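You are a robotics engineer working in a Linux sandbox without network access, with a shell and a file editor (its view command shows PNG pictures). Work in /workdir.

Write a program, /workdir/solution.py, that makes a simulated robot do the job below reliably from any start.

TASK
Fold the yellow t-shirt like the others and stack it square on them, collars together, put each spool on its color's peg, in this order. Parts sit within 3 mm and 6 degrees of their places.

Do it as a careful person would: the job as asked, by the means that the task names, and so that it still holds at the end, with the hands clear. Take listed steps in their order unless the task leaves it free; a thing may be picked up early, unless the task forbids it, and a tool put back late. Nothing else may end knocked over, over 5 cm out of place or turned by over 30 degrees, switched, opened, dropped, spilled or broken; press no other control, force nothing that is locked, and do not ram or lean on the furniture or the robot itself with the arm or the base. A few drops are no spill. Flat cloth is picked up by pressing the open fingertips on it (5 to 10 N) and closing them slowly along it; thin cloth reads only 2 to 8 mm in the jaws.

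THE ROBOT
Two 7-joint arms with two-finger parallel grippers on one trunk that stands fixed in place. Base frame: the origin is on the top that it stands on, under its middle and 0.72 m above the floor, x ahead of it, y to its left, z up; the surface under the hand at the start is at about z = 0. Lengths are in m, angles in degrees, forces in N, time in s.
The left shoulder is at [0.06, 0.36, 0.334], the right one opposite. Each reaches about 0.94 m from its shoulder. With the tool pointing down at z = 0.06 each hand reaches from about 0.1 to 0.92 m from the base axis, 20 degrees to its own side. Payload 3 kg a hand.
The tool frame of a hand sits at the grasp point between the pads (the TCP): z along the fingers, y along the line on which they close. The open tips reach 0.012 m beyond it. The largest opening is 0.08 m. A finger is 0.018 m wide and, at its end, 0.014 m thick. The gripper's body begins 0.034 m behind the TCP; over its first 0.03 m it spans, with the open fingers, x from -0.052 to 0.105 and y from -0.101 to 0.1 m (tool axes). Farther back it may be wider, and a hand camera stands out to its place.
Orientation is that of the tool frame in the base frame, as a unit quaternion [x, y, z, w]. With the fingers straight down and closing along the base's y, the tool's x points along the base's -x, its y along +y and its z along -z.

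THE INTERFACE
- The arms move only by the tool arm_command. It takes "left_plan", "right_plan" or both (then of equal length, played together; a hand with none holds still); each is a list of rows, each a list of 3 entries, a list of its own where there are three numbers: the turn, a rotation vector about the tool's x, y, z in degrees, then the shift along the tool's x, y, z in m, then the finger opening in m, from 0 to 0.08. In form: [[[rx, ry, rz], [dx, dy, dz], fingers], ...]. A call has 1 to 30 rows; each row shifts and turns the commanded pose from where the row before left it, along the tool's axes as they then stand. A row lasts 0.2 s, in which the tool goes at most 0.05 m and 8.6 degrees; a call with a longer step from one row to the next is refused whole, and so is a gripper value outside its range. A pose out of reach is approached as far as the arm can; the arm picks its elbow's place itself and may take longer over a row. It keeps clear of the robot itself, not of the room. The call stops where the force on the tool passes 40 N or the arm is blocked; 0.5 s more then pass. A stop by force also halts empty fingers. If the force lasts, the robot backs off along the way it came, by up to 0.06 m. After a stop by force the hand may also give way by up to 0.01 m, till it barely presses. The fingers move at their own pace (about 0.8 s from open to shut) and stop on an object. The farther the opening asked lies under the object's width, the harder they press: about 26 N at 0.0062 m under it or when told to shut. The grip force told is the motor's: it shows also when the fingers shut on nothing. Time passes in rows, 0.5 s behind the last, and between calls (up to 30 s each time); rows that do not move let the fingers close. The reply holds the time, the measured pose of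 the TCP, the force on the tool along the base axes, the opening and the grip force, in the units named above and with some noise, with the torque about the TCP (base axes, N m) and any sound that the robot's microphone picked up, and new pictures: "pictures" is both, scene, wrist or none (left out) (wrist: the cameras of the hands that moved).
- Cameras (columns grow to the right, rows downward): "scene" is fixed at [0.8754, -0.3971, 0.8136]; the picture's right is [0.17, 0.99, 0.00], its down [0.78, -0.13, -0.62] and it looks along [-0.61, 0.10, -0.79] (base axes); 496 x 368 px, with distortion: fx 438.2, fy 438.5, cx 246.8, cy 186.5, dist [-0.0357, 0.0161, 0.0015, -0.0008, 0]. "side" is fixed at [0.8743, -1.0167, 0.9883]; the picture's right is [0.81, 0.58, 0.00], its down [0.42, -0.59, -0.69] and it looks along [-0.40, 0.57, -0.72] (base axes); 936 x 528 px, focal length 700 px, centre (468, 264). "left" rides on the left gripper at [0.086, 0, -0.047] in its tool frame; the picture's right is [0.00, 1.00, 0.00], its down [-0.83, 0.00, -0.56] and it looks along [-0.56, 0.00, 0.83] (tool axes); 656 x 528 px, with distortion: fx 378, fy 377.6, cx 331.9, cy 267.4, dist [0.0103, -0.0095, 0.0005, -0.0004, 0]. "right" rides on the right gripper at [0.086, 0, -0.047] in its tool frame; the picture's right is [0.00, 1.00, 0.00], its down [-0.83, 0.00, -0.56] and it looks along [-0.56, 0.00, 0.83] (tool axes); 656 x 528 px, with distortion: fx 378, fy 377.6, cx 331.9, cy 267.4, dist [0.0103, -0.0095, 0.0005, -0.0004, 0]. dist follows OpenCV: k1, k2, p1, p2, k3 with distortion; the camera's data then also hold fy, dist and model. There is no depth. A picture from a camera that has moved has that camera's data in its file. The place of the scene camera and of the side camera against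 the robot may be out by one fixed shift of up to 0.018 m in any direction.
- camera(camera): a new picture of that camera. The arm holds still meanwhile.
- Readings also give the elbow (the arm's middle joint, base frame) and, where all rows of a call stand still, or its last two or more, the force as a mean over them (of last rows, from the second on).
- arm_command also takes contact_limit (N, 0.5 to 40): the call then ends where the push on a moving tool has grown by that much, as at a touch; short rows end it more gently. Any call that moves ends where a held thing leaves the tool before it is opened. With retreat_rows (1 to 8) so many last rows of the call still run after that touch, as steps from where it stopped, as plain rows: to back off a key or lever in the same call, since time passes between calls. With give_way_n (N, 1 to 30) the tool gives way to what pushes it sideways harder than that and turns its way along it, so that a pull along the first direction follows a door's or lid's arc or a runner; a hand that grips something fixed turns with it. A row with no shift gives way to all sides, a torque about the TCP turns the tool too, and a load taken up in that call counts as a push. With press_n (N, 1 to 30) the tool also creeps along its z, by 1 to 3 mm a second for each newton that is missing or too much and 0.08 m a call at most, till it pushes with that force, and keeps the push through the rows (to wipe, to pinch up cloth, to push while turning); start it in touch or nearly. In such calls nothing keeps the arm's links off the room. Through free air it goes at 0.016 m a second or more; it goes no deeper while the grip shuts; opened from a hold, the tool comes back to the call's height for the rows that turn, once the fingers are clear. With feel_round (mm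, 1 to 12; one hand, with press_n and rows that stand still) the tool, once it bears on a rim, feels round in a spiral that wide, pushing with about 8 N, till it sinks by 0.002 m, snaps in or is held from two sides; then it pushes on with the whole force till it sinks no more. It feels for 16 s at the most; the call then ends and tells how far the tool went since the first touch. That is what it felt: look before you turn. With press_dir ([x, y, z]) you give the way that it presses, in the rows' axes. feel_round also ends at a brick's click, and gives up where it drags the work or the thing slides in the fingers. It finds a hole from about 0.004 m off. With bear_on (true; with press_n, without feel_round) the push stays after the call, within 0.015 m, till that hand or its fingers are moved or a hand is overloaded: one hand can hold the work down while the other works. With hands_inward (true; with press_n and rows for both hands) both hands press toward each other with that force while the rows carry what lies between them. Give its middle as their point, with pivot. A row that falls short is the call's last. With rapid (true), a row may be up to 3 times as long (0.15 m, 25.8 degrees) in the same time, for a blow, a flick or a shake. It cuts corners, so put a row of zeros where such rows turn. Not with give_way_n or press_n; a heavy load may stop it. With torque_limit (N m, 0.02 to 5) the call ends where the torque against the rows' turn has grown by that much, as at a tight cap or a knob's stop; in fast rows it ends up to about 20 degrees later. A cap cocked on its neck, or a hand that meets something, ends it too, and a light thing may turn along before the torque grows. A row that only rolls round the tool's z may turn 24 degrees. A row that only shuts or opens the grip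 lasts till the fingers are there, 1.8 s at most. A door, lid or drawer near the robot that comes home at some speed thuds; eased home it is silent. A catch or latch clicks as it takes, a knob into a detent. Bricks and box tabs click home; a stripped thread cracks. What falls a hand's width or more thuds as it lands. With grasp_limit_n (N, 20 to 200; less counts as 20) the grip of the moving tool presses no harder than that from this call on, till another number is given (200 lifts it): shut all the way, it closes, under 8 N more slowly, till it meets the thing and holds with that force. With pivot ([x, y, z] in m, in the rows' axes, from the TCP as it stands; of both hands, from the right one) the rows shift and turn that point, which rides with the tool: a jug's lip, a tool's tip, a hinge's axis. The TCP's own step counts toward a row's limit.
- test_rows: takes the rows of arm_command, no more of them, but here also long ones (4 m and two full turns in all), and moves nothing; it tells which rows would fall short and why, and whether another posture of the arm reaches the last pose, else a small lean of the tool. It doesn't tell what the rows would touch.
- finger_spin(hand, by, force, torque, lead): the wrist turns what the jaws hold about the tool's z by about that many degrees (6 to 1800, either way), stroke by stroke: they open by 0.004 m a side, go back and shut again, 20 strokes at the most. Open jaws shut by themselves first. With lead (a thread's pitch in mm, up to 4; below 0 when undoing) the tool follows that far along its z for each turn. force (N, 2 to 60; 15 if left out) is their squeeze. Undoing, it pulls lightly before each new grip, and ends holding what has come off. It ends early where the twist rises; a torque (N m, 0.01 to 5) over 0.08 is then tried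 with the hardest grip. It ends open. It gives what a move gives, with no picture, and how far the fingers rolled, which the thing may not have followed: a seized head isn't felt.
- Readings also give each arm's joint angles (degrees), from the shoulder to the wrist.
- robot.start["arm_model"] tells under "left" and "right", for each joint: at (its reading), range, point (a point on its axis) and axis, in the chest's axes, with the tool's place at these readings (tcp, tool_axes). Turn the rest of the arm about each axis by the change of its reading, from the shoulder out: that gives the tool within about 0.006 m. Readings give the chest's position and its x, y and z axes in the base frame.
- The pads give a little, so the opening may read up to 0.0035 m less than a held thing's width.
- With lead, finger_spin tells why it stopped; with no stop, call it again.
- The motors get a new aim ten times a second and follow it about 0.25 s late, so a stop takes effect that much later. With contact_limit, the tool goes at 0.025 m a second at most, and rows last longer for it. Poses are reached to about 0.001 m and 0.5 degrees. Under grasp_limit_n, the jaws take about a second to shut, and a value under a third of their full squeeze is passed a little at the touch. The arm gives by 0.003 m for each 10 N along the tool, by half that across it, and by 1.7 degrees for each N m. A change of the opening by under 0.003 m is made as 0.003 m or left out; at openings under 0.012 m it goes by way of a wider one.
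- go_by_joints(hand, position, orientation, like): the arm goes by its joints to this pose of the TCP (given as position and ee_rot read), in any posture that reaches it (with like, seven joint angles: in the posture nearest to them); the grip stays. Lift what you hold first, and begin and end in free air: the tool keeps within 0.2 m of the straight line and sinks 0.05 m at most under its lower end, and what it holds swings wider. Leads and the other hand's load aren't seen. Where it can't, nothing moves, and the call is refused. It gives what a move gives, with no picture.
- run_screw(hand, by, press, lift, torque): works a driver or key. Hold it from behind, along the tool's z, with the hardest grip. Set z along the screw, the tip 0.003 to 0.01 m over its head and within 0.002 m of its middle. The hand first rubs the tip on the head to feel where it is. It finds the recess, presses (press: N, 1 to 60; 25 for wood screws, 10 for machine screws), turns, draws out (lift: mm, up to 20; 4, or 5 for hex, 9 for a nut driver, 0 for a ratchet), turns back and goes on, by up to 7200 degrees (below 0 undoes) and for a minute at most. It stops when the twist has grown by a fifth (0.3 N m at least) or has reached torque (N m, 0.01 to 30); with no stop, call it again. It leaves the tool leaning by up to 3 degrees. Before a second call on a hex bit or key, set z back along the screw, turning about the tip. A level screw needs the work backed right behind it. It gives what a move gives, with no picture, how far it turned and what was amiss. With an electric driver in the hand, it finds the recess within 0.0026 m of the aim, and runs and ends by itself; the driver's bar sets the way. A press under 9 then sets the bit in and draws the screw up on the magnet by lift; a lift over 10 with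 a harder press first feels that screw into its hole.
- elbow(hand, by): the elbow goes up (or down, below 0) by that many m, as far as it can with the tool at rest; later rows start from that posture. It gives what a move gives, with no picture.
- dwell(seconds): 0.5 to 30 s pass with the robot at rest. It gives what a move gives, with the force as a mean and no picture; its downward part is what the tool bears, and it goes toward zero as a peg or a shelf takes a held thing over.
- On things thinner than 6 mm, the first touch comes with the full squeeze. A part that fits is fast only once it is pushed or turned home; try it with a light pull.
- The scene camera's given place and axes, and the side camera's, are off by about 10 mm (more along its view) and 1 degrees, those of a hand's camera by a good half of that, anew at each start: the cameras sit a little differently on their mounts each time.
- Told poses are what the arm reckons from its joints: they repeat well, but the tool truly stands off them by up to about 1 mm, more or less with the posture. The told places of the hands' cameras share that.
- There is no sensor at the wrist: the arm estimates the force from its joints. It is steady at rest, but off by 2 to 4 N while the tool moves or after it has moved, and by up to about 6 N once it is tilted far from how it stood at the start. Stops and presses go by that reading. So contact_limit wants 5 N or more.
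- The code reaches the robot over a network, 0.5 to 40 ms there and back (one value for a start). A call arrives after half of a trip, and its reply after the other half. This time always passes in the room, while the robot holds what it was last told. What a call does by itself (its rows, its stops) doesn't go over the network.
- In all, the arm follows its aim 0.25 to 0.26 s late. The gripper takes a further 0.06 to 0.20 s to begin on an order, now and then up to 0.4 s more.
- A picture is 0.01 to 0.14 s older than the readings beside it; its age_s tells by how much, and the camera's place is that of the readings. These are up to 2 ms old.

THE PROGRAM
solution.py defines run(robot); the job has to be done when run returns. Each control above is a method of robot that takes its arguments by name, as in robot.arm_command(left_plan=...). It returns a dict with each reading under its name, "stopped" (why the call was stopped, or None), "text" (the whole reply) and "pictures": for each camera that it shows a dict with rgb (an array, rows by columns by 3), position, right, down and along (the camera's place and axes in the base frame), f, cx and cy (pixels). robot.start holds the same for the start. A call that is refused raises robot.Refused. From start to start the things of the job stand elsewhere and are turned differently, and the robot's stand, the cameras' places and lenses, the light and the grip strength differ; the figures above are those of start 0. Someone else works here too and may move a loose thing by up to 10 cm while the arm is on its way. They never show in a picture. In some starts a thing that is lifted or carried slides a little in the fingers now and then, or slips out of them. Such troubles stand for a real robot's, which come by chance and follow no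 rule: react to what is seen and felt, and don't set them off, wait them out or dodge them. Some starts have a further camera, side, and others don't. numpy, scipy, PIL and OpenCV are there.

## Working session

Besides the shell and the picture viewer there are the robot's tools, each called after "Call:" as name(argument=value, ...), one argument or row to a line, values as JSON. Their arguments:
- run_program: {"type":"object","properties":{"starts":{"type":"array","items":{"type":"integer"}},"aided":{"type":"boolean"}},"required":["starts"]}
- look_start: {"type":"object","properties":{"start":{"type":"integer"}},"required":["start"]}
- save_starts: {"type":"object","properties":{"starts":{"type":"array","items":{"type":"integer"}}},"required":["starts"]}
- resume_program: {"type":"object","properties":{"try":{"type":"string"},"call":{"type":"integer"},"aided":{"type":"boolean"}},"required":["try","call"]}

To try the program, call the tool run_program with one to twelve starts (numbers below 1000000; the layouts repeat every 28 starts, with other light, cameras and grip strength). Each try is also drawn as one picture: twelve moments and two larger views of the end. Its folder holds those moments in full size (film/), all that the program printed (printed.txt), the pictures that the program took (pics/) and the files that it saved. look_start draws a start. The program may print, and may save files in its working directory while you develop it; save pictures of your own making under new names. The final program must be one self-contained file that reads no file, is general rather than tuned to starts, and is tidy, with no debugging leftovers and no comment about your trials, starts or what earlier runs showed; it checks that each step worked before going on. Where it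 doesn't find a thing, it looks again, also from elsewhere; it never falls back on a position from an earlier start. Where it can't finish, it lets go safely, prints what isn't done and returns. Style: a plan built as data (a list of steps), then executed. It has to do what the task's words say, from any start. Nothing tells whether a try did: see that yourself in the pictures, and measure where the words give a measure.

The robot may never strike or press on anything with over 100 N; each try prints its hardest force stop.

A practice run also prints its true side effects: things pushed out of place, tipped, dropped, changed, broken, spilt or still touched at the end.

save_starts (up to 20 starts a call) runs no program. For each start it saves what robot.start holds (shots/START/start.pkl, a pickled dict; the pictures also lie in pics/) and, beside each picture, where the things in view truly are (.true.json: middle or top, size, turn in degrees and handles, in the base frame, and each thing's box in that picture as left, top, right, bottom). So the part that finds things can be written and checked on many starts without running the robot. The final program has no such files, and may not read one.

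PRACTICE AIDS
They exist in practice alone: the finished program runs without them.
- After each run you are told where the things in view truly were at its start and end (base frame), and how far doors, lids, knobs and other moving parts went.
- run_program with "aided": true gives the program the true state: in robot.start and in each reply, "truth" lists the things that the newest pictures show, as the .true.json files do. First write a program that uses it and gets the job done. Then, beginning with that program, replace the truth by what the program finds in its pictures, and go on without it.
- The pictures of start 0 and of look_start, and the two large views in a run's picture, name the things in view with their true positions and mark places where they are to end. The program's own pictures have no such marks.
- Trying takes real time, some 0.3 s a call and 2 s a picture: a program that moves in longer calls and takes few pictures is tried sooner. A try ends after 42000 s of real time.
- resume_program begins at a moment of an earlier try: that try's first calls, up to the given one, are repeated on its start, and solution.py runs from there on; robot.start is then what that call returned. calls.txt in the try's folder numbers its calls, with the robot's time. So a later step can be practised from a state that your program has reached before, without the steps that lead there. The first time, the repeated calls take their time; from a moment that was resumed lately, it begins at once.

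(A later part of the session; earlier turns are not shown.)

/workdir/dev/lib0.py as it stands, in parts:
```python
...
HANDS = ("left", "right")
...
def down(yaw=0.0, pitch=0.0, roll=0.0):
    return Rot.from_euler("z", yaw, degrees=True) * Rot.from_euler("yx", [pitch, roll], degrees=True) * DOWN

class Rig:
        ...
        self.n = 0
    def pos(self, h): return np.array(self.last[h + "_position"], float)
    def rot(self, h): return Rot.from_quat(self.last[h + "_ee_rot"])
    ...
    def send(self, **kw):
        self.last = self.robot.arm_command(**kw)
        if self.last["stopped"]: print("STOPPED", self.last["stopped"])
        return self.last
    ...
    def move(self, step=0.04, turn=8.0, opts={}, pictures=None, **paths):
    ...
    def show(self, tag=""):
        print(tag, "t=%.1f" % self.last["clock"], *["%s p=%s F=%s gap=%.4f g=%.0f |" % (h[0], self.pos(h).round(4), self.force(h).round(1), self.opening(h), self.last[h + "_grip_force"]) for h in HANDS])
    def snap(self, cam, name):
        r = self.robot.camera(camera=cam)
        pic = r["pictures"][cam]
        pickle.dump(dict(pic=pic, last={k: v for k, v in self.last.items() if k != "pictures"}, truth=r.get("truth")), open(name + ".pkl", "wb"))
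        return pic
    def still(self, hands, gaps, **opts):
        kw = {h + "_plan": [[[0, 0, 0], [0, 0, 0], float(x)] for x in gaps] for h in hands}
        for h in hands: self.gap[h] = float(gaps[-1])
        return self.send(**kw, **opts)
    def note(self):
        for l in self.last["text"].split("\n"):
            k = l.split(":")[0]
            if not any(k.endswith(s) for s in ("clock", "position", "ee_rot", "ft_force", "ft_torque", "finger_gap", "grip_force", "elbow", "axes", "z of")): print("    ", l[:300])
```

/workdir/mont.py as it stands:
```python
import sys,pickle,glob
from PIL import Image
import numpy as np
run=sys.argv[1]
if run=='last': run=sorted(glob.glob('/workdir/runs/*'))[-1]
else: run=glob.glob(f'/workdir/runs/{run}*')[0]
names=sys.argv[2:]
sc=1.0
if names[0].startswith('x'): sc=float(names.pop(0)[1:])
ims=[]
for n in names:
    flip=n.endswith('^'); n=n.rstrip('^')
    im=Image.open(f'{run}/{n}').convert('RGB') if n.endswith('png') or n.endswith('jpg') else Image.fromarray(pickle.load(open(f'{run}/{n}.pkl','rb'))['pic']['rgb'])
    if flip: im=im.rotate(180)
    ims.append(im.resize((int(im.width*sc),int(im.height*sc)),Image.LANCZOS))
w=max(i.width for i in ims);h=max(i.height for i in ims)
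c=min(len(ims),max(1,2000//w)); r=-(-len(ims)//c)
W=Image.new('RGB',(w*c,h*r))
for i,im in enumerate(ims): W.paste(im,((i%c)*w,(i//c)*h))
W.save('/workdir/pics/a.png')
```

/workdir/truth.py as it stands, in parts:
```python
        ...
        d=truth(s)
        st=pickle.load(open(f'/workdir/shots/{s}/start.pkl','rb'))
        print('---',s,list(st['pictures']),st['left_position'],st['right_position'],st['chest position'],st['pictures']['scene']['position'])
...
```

View /workdir/pics/a.png

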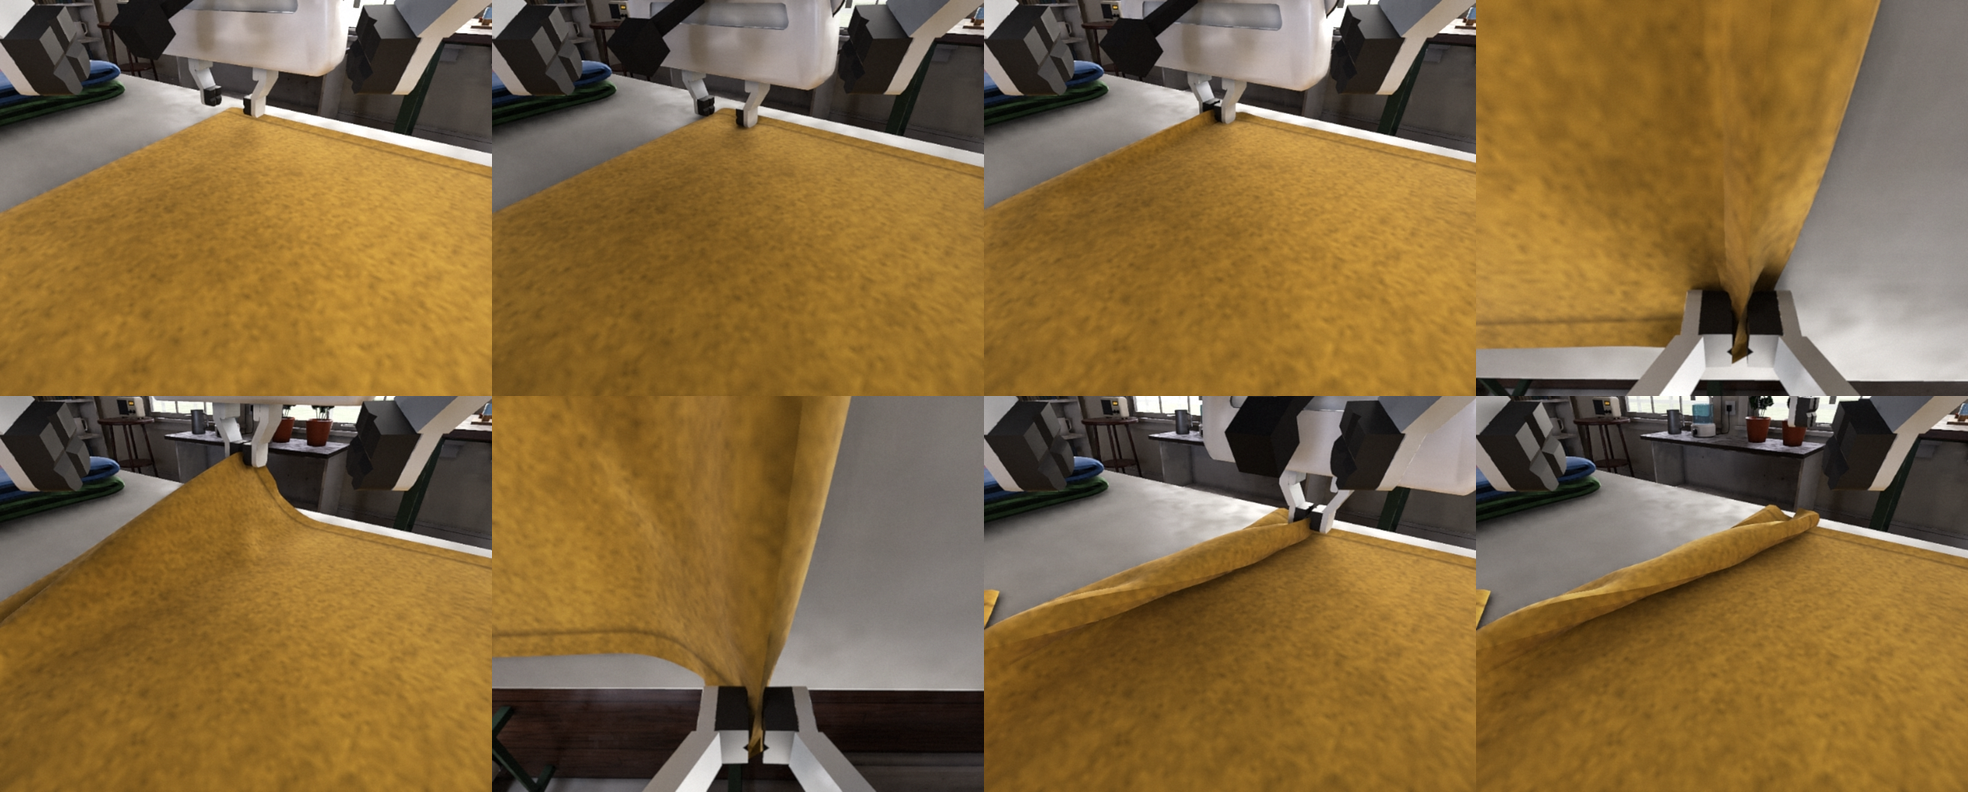

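```bash
cd /workdir; pip list 2>/dev/null | head -40; which gcc g++ cc clang; ls runs/004_start1/film; python3 - <<'E'
import pickle
from PIL import Image
W=Image.new('RGB',(1800,1100))
def g(n): return Image.fromarray(pickle.load(open(f'runs/004_start1/{n}.pkl','rb'))['pic']['rgb'])
W.paste(g('a5').rotate(180).crop((150,100,500,300)).resize((900,514),Image.LANCZOS),(0,0))
W.paste(g('a3').rotate(180).crop((150,20,500,220)).resize((900,514),Image.LANCZOS),(900,0))
W.paste(g('b2').crop((200,290,500,490)).resize((870,580),Image.LANCZOS),(0,520))
import glob
f=sorted(glob.glob('runs/004_start1/film/*'))[-1]
im=Image.open(f); print(im.size); W.paste(im.resize((780,580),Image.LANCZOS),(900,520))
W.save('pics/a.png')
E
```

```text
00_0s.png
01_0s.png
02_6s.png
03_6s.png
04_6s.png
05_14s.png
06_14s.png
07_20s.png
08_20s.png
09_20s.png
10_21s.png
11_21s.png
(640, 400)which: no gcc in (/usr/local/sbin:/usr/local/bin:/usr/sbin:/usr/bin:/sbin:/bin)
which: no g++ in (/usr/local/sbin:/usr/local/bin:/usr/sbin:/usr/bin:/sbin:/bin)
which: no cc in (/usr/local/sbin:/usr/local/bin:/usr/sbin:/usr/bin:/sbin:/bin)
which: no clang in (/usr/local/sbin:/usr/local/bin:/usr/sbin:/usr/bin:/sbin:/bin)
```

View /workdir/pics/a.png

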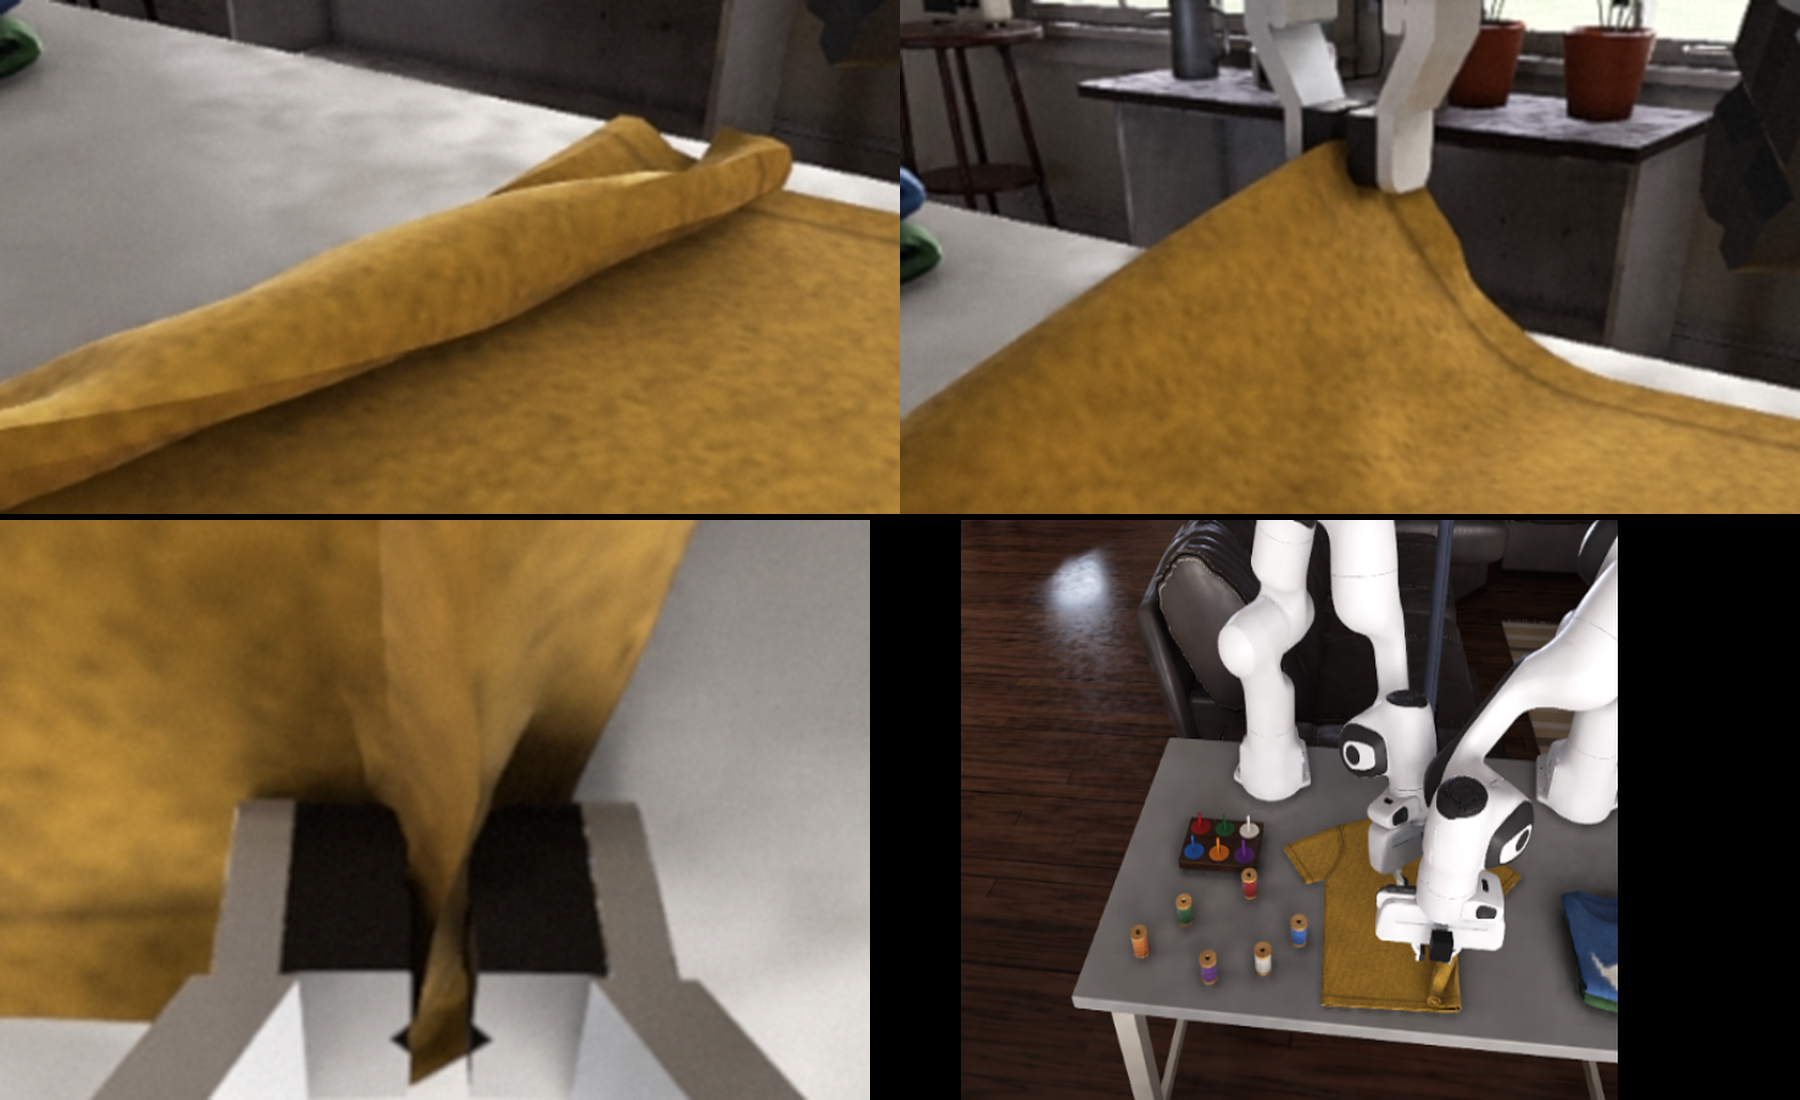

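```bash
cd /workdir; cat > dev/vis0.py <<'E'
import numpy as np, cv2, pickle
def project(pic, P):
    d = np.asarray(P, float) - pic["position"]
    z = d @ pic["along"]; x = d @ pic["right"] / z; y = d @ pic["down"] / z
    if "dist" in pic:
        k1, k2, p1, p2, k3 = pic["dist"]; r2 = x * x + y * y
        s = 1 + r2 * (k1 + r2 * (k2 + r2 * k3))
        x, y = x * s + 2 * p1 * x * y + p2 * (r2 + 2 * x * x), y * s + p1 * (r2 + 2 * y * y) + 2 * p2 * x * y
    return np.stack([pic["f"] * x + pic["cx"], pic.get("fy", pic["f"]) * y + pic["cy"]], -1)
def ortho(pic, x0, x1, y0, y1, z, res=0.001, grid=0.05):
    X, Y = np.meshgrid(np.arange(x0, x1, res), np.arange(y0, y1, res), indexing="ij")
    uv = project(pic, np.stack([X, Y, np.full_like(X, z)], -1)).astype(np.float32)
    im = cv2.remap(pic["rgb"], uv[..., 0], uv[..., 1], cv2.INTER_CUBIC)
    if grid:
        o=im.copy()
        for x in np.arange(np.ceil(x0 / grid) * grid, x1, grid):
            r = int(round((x - x0) / res)); cv2.line(o, (0, r), (im.shape[1], r), (0, 255, 255), 1); cv2.putText(im, "%.2f" % x, (2, r - 2), 0, 0.4, (255, 255, 255), 1)
        for y in np.arange(np.ceil(y0 / grid) * grid, y1, grid):
            c = int(round((y - y0) / res)); cv2.line(o, (c, 0), (c, im.shape[0]), (0, 255, 255), 1); cv2.putText(im, "%.2f" % y, (c + 2, 12), 0, 0.4, (255, 255, 255), 1)
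        im=cv2.addWeighted(im,0.7,o,0.3,0)
    return im
def load(run,n):
    import glob
    d=sorted(glob.glob('/workdir/runs/*'))[-1] if run=='last' else glob.glob(f'/workdir/runs/{run}*')[0]
    return pickle.load(open(f'{d}/{n}.pkl','rb'))['pic']
def sheet(ims,path='/workdir/pics/a.png',maxw=2000):
    w=max(i.shape[1] for i in ims);h=max(i.shape[0] for i in ims)
    c=min(len(ims),max(1,maxw//w)); r=-(-len(ims)//c)
    W=np.zeros((h*r,w*c,3),np.uint8)
    for i,im in enumerate(ims): W[(i//c)*h:(i//c)*h+im.shape[0],(i%c)*w:(i%c)*w+im.shape[1]]=im
    cv2.imwrite(path,W[...,::-1])
E
cd dev; python3 - <<'E'
from vis0 import *
a=ortho(load('003','shirt'),0.1,0.67,-0.35,0.25,0.004,0.0008)
b=ortho(load('003','pile'),0.28,0.62,0.2,0.48,0.04,0.0005)
c=ortho(load('003','board'),0.2,0.36,-0.54,-0.34,0.015,0.0003,0.02)
sheet([a,b,c],maxw=2300)
pic=load('003','shirt')
im=ortho(pic,0.1,0.67,-0.35,0.25,0.004,0.0005,0)
h=cv2.cvtColor(im,cv2.COLOR_RGB2HSV)
m=((h[...,0]>15)&(h[...,0]<30)&(h[...,1]>140)&(h[...,2]>70)).astype(np.uint8)
c=max(cv2.findContours(m,cv2.RETR_EXTERNAL,cv2.CHAIN_APPROX_NONE)[0],key=len)
p=cv2.approxPolyDP(c,5,True)[:,0]
print(np.c_[0.1+p[:,1]*0.0005,-0.35+p[:,0]*0.0005+0.055].round(3))
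E
```

```text
[[ 0.247  0.264]
 [ 0.192  0.171]
 [ 0.156  0.08 ]
 [ 0.142  0.062]
 [ 0.153  0.041]
 [ 0.158  0.011]
 [ 0.156 -0.016]
 [ 0.143 -0.045]
 [ 0.159 -0.068]
 [ 0.192 -0.15 ]
 [ 0.244 -0.24 ]
 [ 0.254 -0.246]
 [ 0.26  -0.245]
 [ 0.34  -0.195]
 [ 0.34  -0.188]
 [ 0.328 -0.16 ]
 [ 0.332 -0.156]
 [ 0.587 -0.154]
 [ 0.588  0.175]
 [ 0.33   0.176]
 [ 0.328  0.181]
 [ 0.34   0.214]
 [ 0.254  0.268]]
```

View /workdir/pics/a.png

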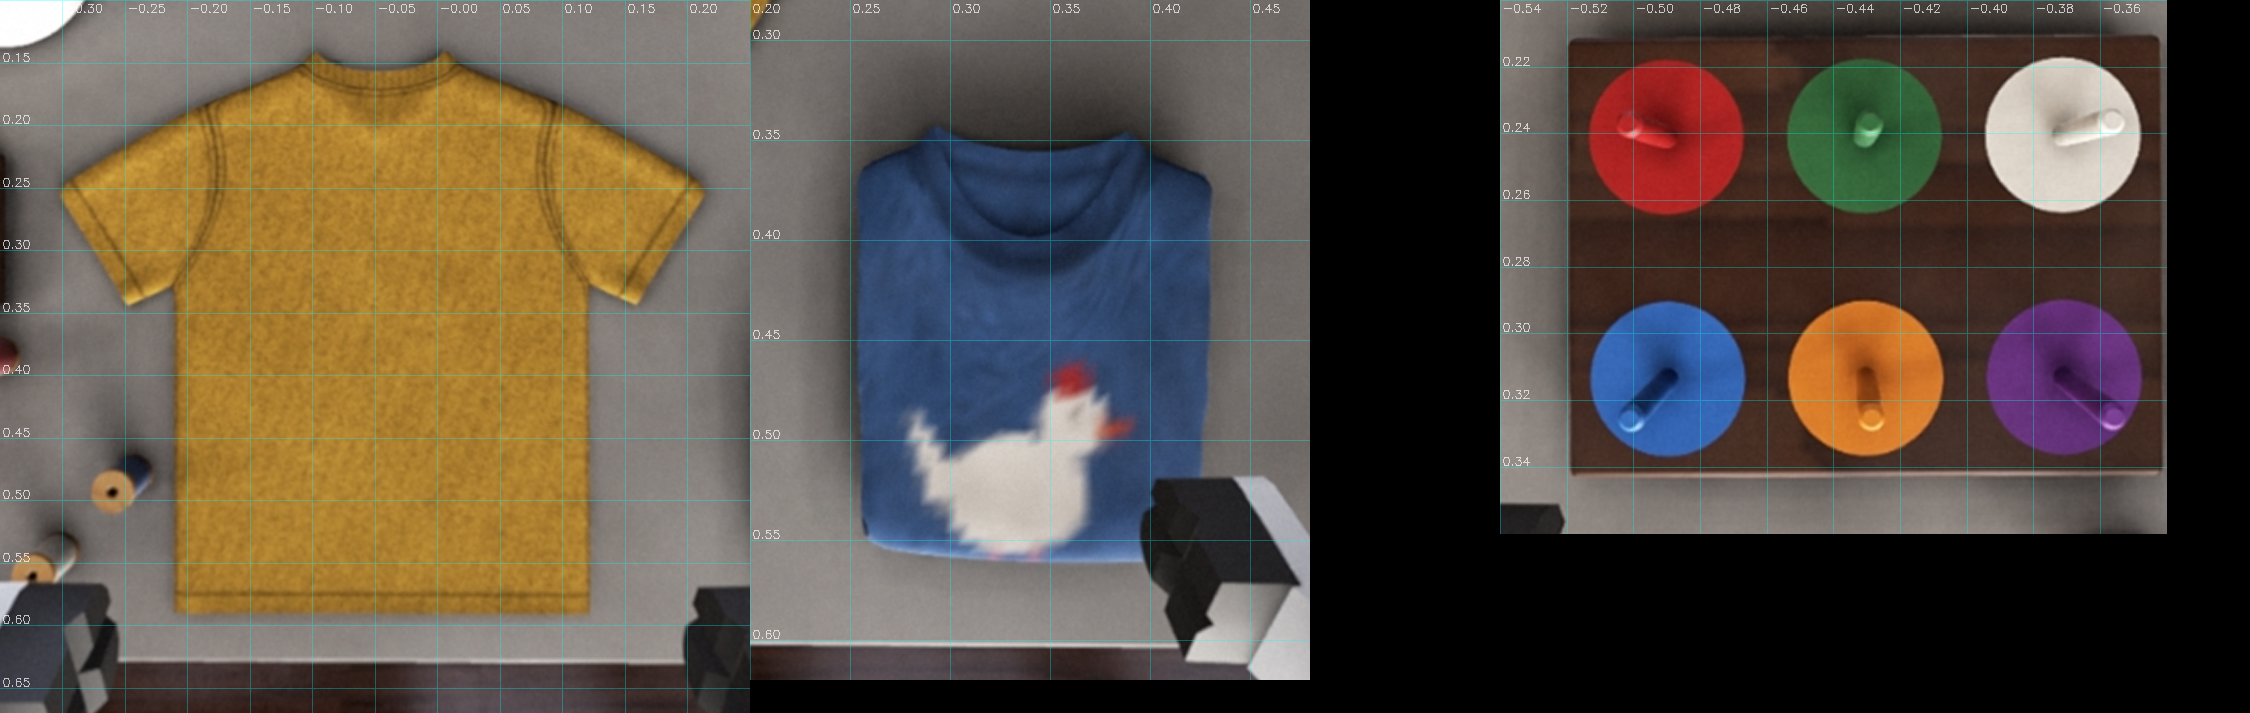

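```bash
cd /workdir
cat > dev/e3.py <<'E'
DRY = 0.03
def thing(r, name):
    return [t for t in r["truth"] if t["name"] == name][0]
def tip(p, r):
    return np.array(p, float) - r.apply([0, 0, 0.012]) + [0, 0, DRY]
def W(p, r, gap=None): return (tip(p, r), r, gap)
def run(robot):
    g = Rig(robot)
    def mv(tag, **kw):
        g.move(**kw); g.show(tag); g.note()
    yc = thing(robot.start, "yellow t-shirt")["centre"][1]
    mv("look", left=[([0.45, 0.28, 0.28], down(0, 25))], right=[([0.55, -0.15, 0.25], down(0, 0))])
    pile = thing(robot.camera(camera="left"), "folded blue t-shirt"); print(pile)
    w = 0.04
    yf = yc + 0.09
    N, F = 0.268, 0.565
    ln, lf = 0.13, 0.05
    mv("pre1", left=[W([N, yf + ln + w / 2, 0.1], down(0, 20), w), W([N, yf + ln + w / 2, 0.004], down(0, 15), w)],
       right=[W([F, yf + lf + w / 2, 0.1], down(), w), W([F, yf + lf + w / 2, 0.004], down(), w)])
    g.snap("scene", "s1")
    mv("fold1", left=[W([N, yf, ln], down(0, 15), 0), W([N, yf - ln + 0.015, 0.02], down(0, 10, 25), 0)],
       right=[W([F, yf, lf], down(), 0), W([F, yf - lf + 0.015, 0.02], down(0, 0, 25), 0)])
    g.snap("scene", "s2")
    N, F = 0.21, 0.555
    mv("pre2", left=[W([0.26, yf - 0.1, 0.08], down(0, 10, 10), w), W([N, yf, 0.06], down(0, 10), w), W([N, yf, 0.004], down(0, 10), w)],
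       right=[W([F, yf - 0.05, 0.08], down(), w), W([F, yf, 0.06], down(), w), W([F, yf, 0.004], down(), w)])
    mv("drag", left=[W([N, 0.13, 0.13], down(0, 25), 0)], right=[W([F, 0.13, 0.13], down(), 0)])
    g.snap("scene", "s3")
    mv("apex", left=[W([N, 0.05, 0.17], down(0, 15), 0)], right=[W([F, 0.05, 0.17], down(), 0)])
    mv("fold2", left=[W([N, -0.11, 0.02], down(0, 10, 25), 0)], right=[W([F, -0.11, 0.02], down(0, 0, 25), 0)])
    g.snap("scene", "s4")
    mv("up", left=[W([0.25, -0.08, 0.10], down(0, 10, 0), w), W([0.36, 0.16, 0.15], down(-90, -10), w)], right=[W([F, -0.15, 0.10], down(), w), W([0.42, -0.2, 0.15], down(90, -10), w)])
    ys, a = -0.03, 0.07
    mv("pre3", left=[W([0.37, ys + a, 0.06], down(-90, -10), w), W([0.37, ys + a, 0.01], down(-90, -10), w)], right=[W([0.37, ys - a, 0.06], down(90, -10), w), W([0.37, ys - a, 0.01], down(90, -10), w)])
    g.snap("scene", "s5")
    mv("lift3", left=[W([0.37, ys + a, 0.3], down(-90, -10), 0)], right=[W([0.37, ys - a, 0.3], down(90, -10), 0)])
    th = pile["yaw"] - 90
    c = np.array(pile["centre"]); u = np.array([math.cos(math.radians(th)), math.sin(math.radians(th)), 0]); v = np.array([-u[1], u[0], 0]); c[2] = 0
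    def both(s, z, pl, pr): return dict(left=[W(c + s * u + a * v + [0, 0, z], down(th - 90, pl), 0)], right=[W(c + s * u - a * v + [0, 0, z], down(th + 90, pr), 0)])
    mv("over", **both(-0.11, 0.28, -10, -20))
    g.snap("scene", "s6")
    mv("lay", **both(0.10, 0.06, -5, -30))
    g.snap("scene", "s7"); g.snap("side", "s8")
E
cat dev/lib0.py dev/e3.py > solution.py
```

```text
(no output)
```

Call:
run_program(
  starts=[1,0],
  aided=true,
)

```text
start 1: the program ran to its end; ended at 31 s after 21 calls; force stops 0; side effects: none; picture: runs/005_start1/film.png
truly, at the start (base frame, m): yellow t-shirt middle [0.356, -0.055, 0.002], its own corners (two of the hem, then the upper outer ends) [[0.587, 0.112, 0.002], [0.588, -0.221, 0.002], [0.241, -0.307, 0.003], [0.241, 0.197, 0.003]], the middle of its top edge [0.153, -0.055, 0.002], 100% lying open; red darning spool middle [0.383, -0.364, 0.022], turned 115.0 degrees; green darning spool middle [0.455, -0.48, 0.022], turned -65.0 degrees; white darning spool middle [0.54, -0.314, 0.022], turned -90.0 degrees; blue darning spool middle [0.477, -0.255, 0.022], turned 69.0 degrees; orange darning spool middle [0.529, -0.548, 0.022], turned -21.0 degrees; purple darning spool middle [0.566, -0.41, 0.022], turned -144.0 degrees; spool peg board middle [0.28, -0.44, 0.029], turned 90.0 degrees
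truly, at the end (base frame, m): yellow t-shirt middle [0.356, -0.055, 0.002], its own corners (two of the hem, then the upper outer ends) [[0.587, 0.112, 0.002], [0.588, -0.221, 0.002], [0.241, -0.307, 0.003], [0.241, 0.197, 0.003]], the middle of its top edge [0.153, -0.055, 0.002], 100% lying open; red darning spool middle [0.383, -0.364, 0.022], turned 115.0 degrees; green darning spool middle [0.455, -0.48, 0.022], turned -65.0 degrees; white darning spool middle [0.54, -0.314, 0.022], turned -90.0 degrees; blue darning spool middle [0.477, -0.255, 0.022], turned 69.0 degrees; orange darning spool middle [0.529, -0.548, 0.022], turned -21.0 degrees; purple darning spool middle [0.566, -0.41, 0.022], turned -144.0 degrees; folded blue t-shirt middle [0.453, 0.335, 0.031], turned 88.0 degrees; folded green t-shirt middle [0.454, 0.346, 0.01], turned 85.0 degrees
0357 0.0463] F=[ 3.2 -2.3  0.2] gap=0.0400 g=0 | r p=[0.5549 0.0357 0.0462] F=[-1.  -1.4  0.1] gap=0.0396 g=0 |
     left_joint angles: [44.1, 12.7, 19.4, 158.5, 18.0, 14.6, 45.4]
     right_joint angles: [14.7, 43.0, 24.8, 105.7, -27.8, 37.6, 56.3]
drag t=13.5 l p=[0.2154 0.13   0.1709] F=[ 1.9 -1.4 -1.3] gap=0.0000 g=19 | r p=[0.5544 0.1297 0.1718] F=[-0.4 -0.5 -1.1] gap=0.0000 g=19 |
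     left_joint angles: [34.0, -20.7, 13.6, 165.2, 27.8, 56.6, 26.2]
     right_joint angles: [20.1, 39.9, 30.4, 90.5, -23.0, 55.9, 57.4]
apex t=14.7 l p=[0.2128 0.0501 0.2114] F=[ 1.6 -0.5 -1.6] gap=0.0000 g=18 | r p=[0.5547 0.0496 0.2123] F=[ 0.4  1.5 -1.9] gap=0.0000 g=19 |
     left_joint angles: [37.2, -21.1, 22.5, 157.5, 25.6, 53.6, 40.3]
     right_joint angles: [10.5, 27.2, 32.5, 104.3, -17.7, 53.5, 50.9]
fold2 t=16.4 l p=[ 0.2122 -0.1151  0.0605] F=[ 3.3 -0.2  0.2] gap=0.0000 g=19 | r p=[ 0.555  -0.1146  0.0613] F=[-0.4 -1.5  0.1] gap=0.0000 g=18 |
     left_joint angles: [47.8, 34.3, 24.6, 115.1, -13.2, 61.3, 83.3]
     right_joint angles: [-24.8, 38.9, 43.9, 131.5, -6.1, 13.3, 16.6]
up t=20.2 l p=[0.36   0.1628 0.1921] F=[ 1.  -1.9 -0.6] gap=0.0404 g=0 | r p=[ 0.4204 -0.2014  0.1927] F=[-0.5  0.  -0.7] gap=0.0404 g=0 |
     left_joint angles: [27.5, -20.5, 5.2, 165.5, 20.6, 30.7, -75.0]
     right_joint angles: [-13.9, -16.5, 38.0, 157.0, 33.7, 36.9, -93.9]
pre3 t=21.9 l p=[0.3697 0.042  0.0514] F=[ 1.7 -1.8 -0.5] gap=0.0404 g=0 | r p=[ 0.3693 -0.1032  0.0514] F=[-0.9  0.1 -0.7] gap=0.0404 g=0 |
     left_joint angles: [33.2, 18.9, 14.1, 149.5, 25.4, 5.5, -68.7]
     right_joint angles: [6.4, 17.3, 28.5, 157.4, -0.4, 2.0, -55.9]
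lift3 t=24.3 l p=[0.37   0.0425 0.3423] F=[ 1.1 -1.8 -0.5] gap=0.0000 g=19 | r p=[ 0.3694 -0.1017  0.3412] F=[ 2.5 -1.1 -1.9] gap=0.0000 g=19 |
     left_joint angles: [33.4, -22.1, 9.4, 141.7, 13.6, 54.3, -55.1]
     right_joint angles: [-8.8, -39.0, 40.8, 146.0, 36.7, 65.4, -79.7]
over t=27.6 l p=[0.3465 0.4097 0.3216] F=[ 0.7 -1.2 -1.7] gap=0.0000 g=19 | r p=[0.3403 0.2642 0.3211] F=[-0.5 -0.7 -1.8] gap=0.0000 g=18 |
     left_joint angles: [9.9, -50.6, -23.5, 160.5, -8.8, 69.0, -94.0]
     right_joint angles: [-61.4, -30.1, 116.9, 102.6, 46.0, 51.9, -50.7]
lay t=30.6 l p=[0.5554 0.4033 0.1029] F=[ 0.6 -0.6  1.5] gap=0.0000 g=19 | r p=[0.55   0.2582 0.1008] F=[ 0.  -1.1 -1.4] gap=0.0000 g=19 |
     left_joint angles: [24.9, 18.2, -28.7, 136.3, 27.5, 31.0, -118.7]
     right_joint angles: [-102.7, -60.0, 141.1, 78.3, 77.7, 45.8, -82.5]

start 0: the program ran to its end; ended at 29 s after 21 calls; force stops 0; side effects: none; picture: runs/005_start0/film.png
truly, at the start (base frame, m): yellow t-shirt middle [0.356, -0.155, 0.002], its own corners (two of the hem, then the upper outer ends) [[0.587, 0.012, 0.002], [0.588, -0.321, 0.002], [0.241, -0.407, 0.003], [0.241, 0.097, 0.003]], the middle of its top edge [0.153, -0.155, 0.002], 100% lying open; red darning spool middle [0.464, -0.394, 0.022], turned 51.0 degrees; green darning spool middle [0.381, -0.367, 0.022], turned 131.0 degrees; white darning spool middle [0.436, -0.514, 0.022], turned 121.0 degrees; blue darning spool middle [0.53, -0.477, 0.022], turned -44.0 degrees; orange darning spool middle [0.394, -0.683, 0.022], turned -78.0 degrees; purple darning spool middle [0.517, -0.661, 0.022], turned -88.0 degrees; spool peg board middle [0.28, -0.54, 0.029], turned 90.0 degrees; folded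 blue t-shirt middle [0.449, 0.257, 0.031], turned 111.0 degrees; folded green t-shirt middle [0.446, 0.264, 0.01], turned 109.0 degrees
truly, at the end (base frame, m): yellow t-shirt middle [0.356, -0.155, 0.002], its own corners (two of the hem, then the upper outer ends) [[0.587, 0.012, 0.002], [0.588, -0.321, 0.002], [0.241, -0.407, 0.003], [0.241, 0.097, 0.003]], the middle of its top edge [0.153, -0.155, 0.002], 100% lying open; red darning spool middle [0.464, -0.394, 0.022], turned 51.0 degrees; green darning spool middle [0.381, -0.367, 0.022], turned 131.0 degrees; white darning spool middle [0.436, -0.514, 0.022], turned 121.0 degrees; blue darning spool middle [0.53, -0.477, 0.022], turned -44.0 degrees; orange darning spool middle [0.394, -0.683, 0.022], turned -78.0 degrees; purple darning spool middle [0.517, -0.661, 0.022], turned -88.0 degrees; folded blue t-shirt middle [0.449, 0.257, 0.031], turned 111.0 degrees; folded green t-shirt middle [0.446, 0.264, 0.01], turned 109.0 degrees
 l p=[ 0.2124 -0.0658  0.0468] F=[-0.3 -0.2 -1.4] gap=0.0401 g=0 | r p=[ 0.5551 -0.0652  0.0464] F=[0.4 1.6 1. ] gap=0.0397 g=0 |
     left_joint angles: [53.2, 21.1, 14.8, 142.4, 10.8, 21.4, 57.3]
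     right_joint angles: [3.2, 36.3, 26.0, 118.9, -29.4, 31.3, 50.9]
drag t=14.3 l p=[0.2149 0.1307 0.1701] F=[ 0.  -0.6 -1.2] gap=0.0000 g=20 | r p=[0.5535 0.1294 0.1719] F=[-0.7 -0.5  0.2] gap=0.0000 g=20 |
     left_joint angles: [36.8, -20.9, 10.9, 165.7, 26.6, 55.5, 27.4]
     right_joint angles: [20.2, 39.9, 30.4, 90.5, -23.1, 56.2, 57.7]
apex t=15.6 l p=[0.2125 0.0494 0.2117] F=[ 0.4  0.8 -1. ] gap=0.0000 g=19 | r p=[0.5548 0.0495 0.2123] F=[ 0.   2.5 -1.5] gap=0.0000 g=20 |
     left_joint angles: [40.1, -20.6, 19.4, 157.4, 24.5, 53.4, 40.9]
     right_joint angles: [8.9, 27.6, 34.3, 104.4, -19.0, 53.5, 51.5]
fold2 t=17.3 l p=[ 0.2119 -0.1149  0.0609] F=[ 0.4  0.  -1.3] gap=0.0000 g=19 | r p=[ 0.5553 -0.1139  0.0601] F=[0.9 1.1 1.6] gap=0.0000 g=20 |
     left_joint angles: [50.3, 33.7, 22.0, 115.1, -11.4, 61.3, 82.2]
     right_joint angles: [-26.0, 40.0, 44.8, 131.3, -8.3, 13.2, 18.0]
up t=21.2 l p=[0.3617 0.1628 0.1887] F=[-0.3 -1.1 -3.4] gap=0.0397 g=0 | r p=[ 0.4202 -0.2013  0.1927] F=[1.9 1.4 1. ] gap=0.0399 g=0 |
     left_joint angles: [29.4, -19.4, 2.8, 165.2, 20.2, 30.3, -75.6]
     right_joint angles: [-15.3, -16.9, 39.7, 157.0, 33.6, 37.1, -93.8]
pre3 t=22.9 l p=[0.3701 0.0423 0.0522] F=[ 0.2  0.5 -1.3] gap=0.0397 g=0 | r p=[ 0.37   -0.102   0.0523] F=[ 0.2 -0.7  1.7] gap=0.0399 g=0 |
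     left_joint angles: [34.7, 18.7, 12.9, 149.5, 26.6, 5.6, -69.4]
     right_joint angles: [5.8, 17.3, 28.9, 157.3, -1.5, 2.0, -55.2]
lift3 t=25.1 l p=[0.3703 0.0426 0.3421] F=[ 1.   0.6 -0.6] gap=0.0000 g=20 | r p=[ 0.3707 -0.103   0.3413] F=[-0.1  1.  -0.2] gap=0.0000 g=20 |
     left_joint angles: [37.3, -22.1, 5.7, 142.1, 11.7, 53.6, -53.4]
     right_joint angles: [-10.3, -39.4, 41.5, 145.8, 37.8, 66.2, -80.9]
over t=27.1 l p=[0.3216 0.2848 0.3221] F=[ 0.5 -0.4  1.2] gap=0.0000 g=21 | r p=[0.3724 0.1484 0.322 ] F=[-0.4  0.4  2.2] gap=0.0000 g=20 |
     left_joint angles: [18.7, -58.5, -7.8, 168.0, 2.0, 64.6, -55.7]
     right_joint angles: [-13.3, 10.8, 70.6, 119.3, 8.4, 45.9, -60.2]
lay t=29.2 l p=[0.5172 0.3597 0.1022] F=[ 0.7 -0.4  1. ] gap=0.0000 g=21 | r p=[0.5696 0.2225 0.1007] F=[0.4 0.9 1.8] gap=0.0000 g=20 |
     left_joint angles: [22.2, 11.6, -20.5, 145.8, 22.7, 23.0, -87.7]
     right_joint angles: [13.8, 63.0, 43.1, 78.2, -12.7, 39.5, -67.8]
```

```bash
cd /workdir; ls -la --time-style=full-iso runs/*/printed.txt; python3 mont.py 005 s1 s2 s3 s4 s5 s6 s7
```

```text
-rw-r--r-- 1 agent agent 1989 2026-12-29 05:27:54.250011939 +0000 runs/003_start1/printed.txt
-rw-r--r-- 1 agent agent 1848 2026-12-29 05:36:53.713734654 +0000 runs/004_start1/printed.txt
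-rw-r--r-- 1 agent agent 3493 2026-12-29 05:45:37.005516660 +0000 runs/005_start0/printed.txt
-rw-r--r-- 1 agent agent 3504 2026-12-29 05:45:40.149271967 +0000 runs/005_start1/printed.txt
```

View /workdir/pics/a.png

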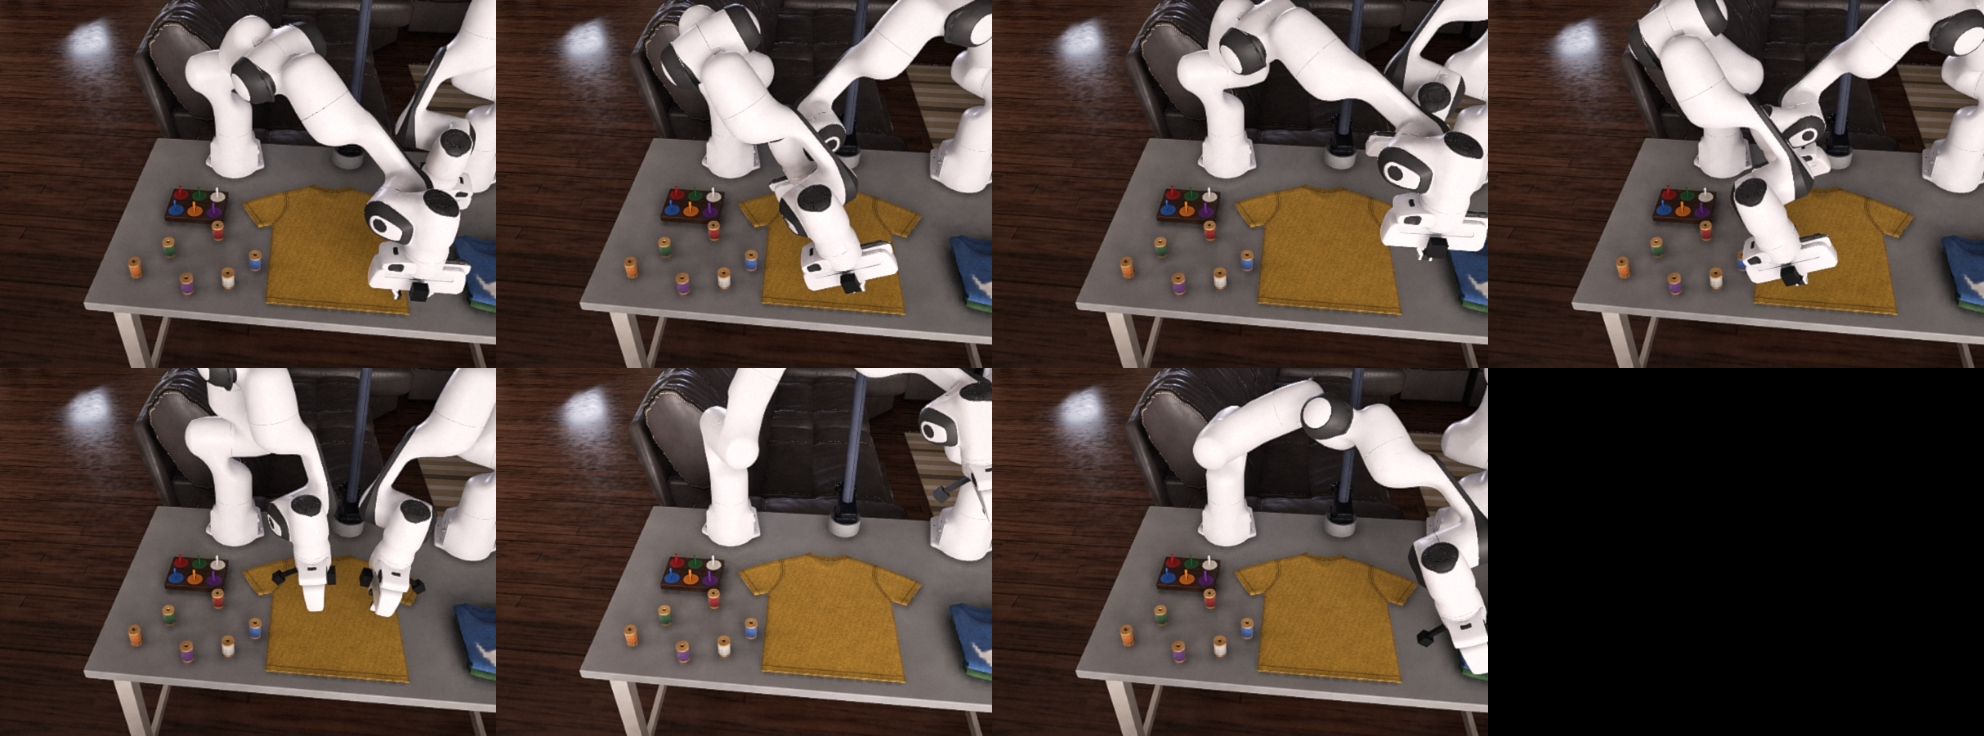

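```bash
cd /workdir; grep -h -i "reach\|STOP" runs/005*/printed.txt; python3 - <<'E'
import pickle
t={}
for s in range(32):
    st=pickle.load(open(f'/workdir/shots/{s}/start.pkl','rb'))
    t[s]=[round(float(x),4) for x in st['pictures']['scene']['position']]
open('/workdir/dev/ids.py','w').write('IDS = '+repr(t)+'''
def start_id(robot):
    p = robot.start["pictures"]["scene"]["position"]
    return min(IDS, key=lambda s: np.linalg.norm(np.array(IDS[s]) - p))
''')
E
cat > dev/e4.py <<'E'
def thing(r, name):
    return [t for t in r["truth"] if t["name"] == name][0]
def tip(p, r):
    return np.array(p, float) - r.apply([0, 0, 0.012])
def W(p, r, gap=None): return (tip(p, r), r, gap)
def pinch(g, w, shift, n=8, press=7):
    g.still(HANDS, [w] * 5, press_n=press); g.show("pressed")
    kw = {}
    for h in HANDS:
        d = g.rot(h).inv().apply(np.array(shift, float) / n + [0, 0, 1e-5])
        kw[h + "_plan"] = [[[0, 0, 0], d.tolist(), float(w * (1 - (i + 1) / n))] for i in range(n)] + [[[0, 0, 0], [0, 0, 0], 0.0]]
        g.gap[h] = 0.0
    g.send(**kw, press_n=press); g.show("pinched")
VAR = {1: dict(w=0.04, bite=0.025, fix=1, roll=25, sweep=0.02), 3: dict(w=0.032, bite=0.017, fix=1, roll=25, sweep=0.02),
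       4: dict(w=0.04, bite=0.035, fix=0, roll=0, sweep=0.06), 5: dict(w=0.05, bite=0.025, fix=1, roll=40, sweep=0.03)}
def run(robot):
    g = Rig(robot)
    V = VAR[start_id(robot)]; print(V)
    def mv(tag, **kw):
        r = g.move(**kw)
        if "out of reach" in r["text"]: g.show(tag); g.note()
    def top(name):
        mv("top", left=[([0.39, -0.03, 0.36], down(0, 25))], right=[([0.5, -0.3, 0.2], down(0, 0))])
        g.snap("left", name)
    yc = thing(robot.start, "yellow t-shirt")["centre"][1]
    mv("look", left=[([0.45, 0.28, 0.28], down(0, 25))], right=[([0.55, -0.1, 0.15], down(0, 0))])
    pile = thing(robot.camera(camera="left"), "folded blue t-shirt")
    w, b, roll = V["w"], V["bite"], V["roll"]
    zr = 0.015 + max(0, 0.1 * math.sin(math.radians(roll)) - 0.046 * math.cos(math.radians(roll)))
    yf = yc + 0.09
    N, F = 0.268, 0.565
    ln, lf = 0.245 - 0.09 - b, 0.1665 - 0.09 - b
    mv("pre1", left=[W([N, yf + ln + w / 2, 0.1], down(0, 20), w), W([N, yf + ln + w / 2, 0.005], down(0, 15), w)],
       right=[W([F, yf + lf + w / 2, 0.1], down(), w), W([F, yf + lf + w / 2, 0.005], down(), w)])
    pinch(g, w, [0, -w / 2 * V["fix"], 0])
    if not V["fix"]: yf += w / 2
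    g.snap("left", "p1l"); g.snap("right", "p1r")
    mv("fold1", step=0.025, left=[W([N, yf + ln * 0.55, ln * 0.6], down(0, 15)), W([N, yf, ln * 0.95], down(0, 15, roll / 2)), W([N, yf - ln * 0.6, ln * 0.55], down(0, 10, roll)), W([N, yf - ln + 0.012, zr], down(0, 10, roll))],
       right=[W([F, yf + lf * 0.55, lf * 0.6], down()), W([F, yf, lf * 0.95], down(0, 0, roll / 2)), W([F, yf - lf * 0.6, max(zr, lf * 0.6)], down(0, 0, roll)), W([F, yf - lf + 0.012, zr], down(0, 0, roll))])
    g.show("folded")
    g.snap("left", "f1l"); g.snap("right", "f1r")
    def release(d, up=0.08, gap=0.03):
        g.still(HANDS, [gap])
        mv("rel", step=0.025, **{h: [(g.pos(h) + np.array(d) + [0, 0, abs(np.linalg.norm(d)) * math.tan(math.radians(90 - roll)) * 0.3 if roll else 0], None), (g.pos(h) + np.array(d) + [0, 0, up], None)] for h in HANDS})
    release([0, -V["sweep"], 0])
    top("t1")
    N, F = 0.21, 0.555
    b2 = b + 0.005; w = w + 0.01
    y = yf - b2 + w / 2
    mv("pre2", left=[W([N, y, 0.08], down(0, 15), w), W([N, y, 0.01], down(0, 10), w)], right=[W([F, y, 0.08], down(), w), W([F, y, 0.01], down(), w)])
    pinch(g, w, [0, -w / 2 * V["fix"], 0])
    g.snap("left", "p2l"); g.snap("right", "p2r")
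    yF = 0.065; l = 0.18 - b2
    def pair(y, z, p, r): return W([N, y, z], down(0, p, r)), W([F, y, z], down(0, 0, r))
    def mv2(tag, pts, step=0.03):
        L, R = zip(*[pair(*p) for p in pts]); mv(tag, step=step, left=list(L), right=list(R))
    mv2("drag", [(y + 0.01, 0.05, 15, 0), (yF + 0.06, 0.135, 25, 0)])
    g.snap("left", "d2l"); g.snap("right", "d2r"); g.snap("side", "d2s")
    mv2("fold2", [(yF, l * 0.97, 15, 0), (yF - 0.6 * l, 0.55 * l, 10, roll), (yF - l + 0.012, zr, 10, roll)])
    g.show("folded")
    g.snap("left", "f2l"); g.snap("right", "f2r")
    release([0, -V["sweep"], 0])
    top("t2")
    ys, a, w = yF - 0.092, 0.066, 0.05
    X = 0.372
    mv("pre3", left=[W([0.36, 0.16, 0.15], down(-90, -10), w), W([X, ys + a, 0.06], down(-90, -10), w), W([X, ys + a, 0.014], down(-90, -10), w)], right=[W([0.42, -0.2, 0.15], down(90, -5), w), W([X, ys - a, 0.06], down(90, -5), w), W([X, ys - a, 0.014], down(90, -5), w)])
    pinch(g, w, [0, 0, 0])
    g.snap("left", "p3l"); g.snap("right", "p3r")
    mv("lift3", step=0.03, left=[W([X, ys + a, 0.28], down(-90, -10), 0)], right=[W([X, ys - a, 0.28], down(90, -10), 0)])
    g.snap("side", "l3s"); g.snap("scene", "l3c")
    th = pile["yaw"] - 90
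    c = np.array(pile["centre"]); u = np.array([math.cos(math.radians(th)), math.sin(math.radians(th)), 0]); v = np.array([-u[1], u[0], 0]); c[2] = 0
    def both(tag, pts, step=0.03): mv(tag, step=step, left=[W(c + s * u + a * v + [0, 0, z], down(th - 90, pl), 0) for s, z, pl, pr in pts], right=[W(c + s * u - a * v + [0, 0, z], down(th + 90, pr), 0) for s, z, pl, pr in pts])
    both("over", [(-0.105, 0.28, -10, -20)])
    g.snap("side", "o3s")
    both("lay", [(-0.10, 0.24, -10, -20), (0.0, 0.165, -10, -25), (0.09, 0.06, -5, -30)], 0.025)
    g.snap("side", "f3s")
    roll = 0
    release(u * 0.02)
    mv("top", left=[([c[0], c[1], 0.28], down(0, 25))], right=[([0.5, -0.1, 0.2], down(0, 0))])
    g.snap("left", "t3"); g.snap("side", "t3s")
E
cat dev/lib0.py dev/ids.py dev/e4.py > solution.py
```

```text
(no output)
```

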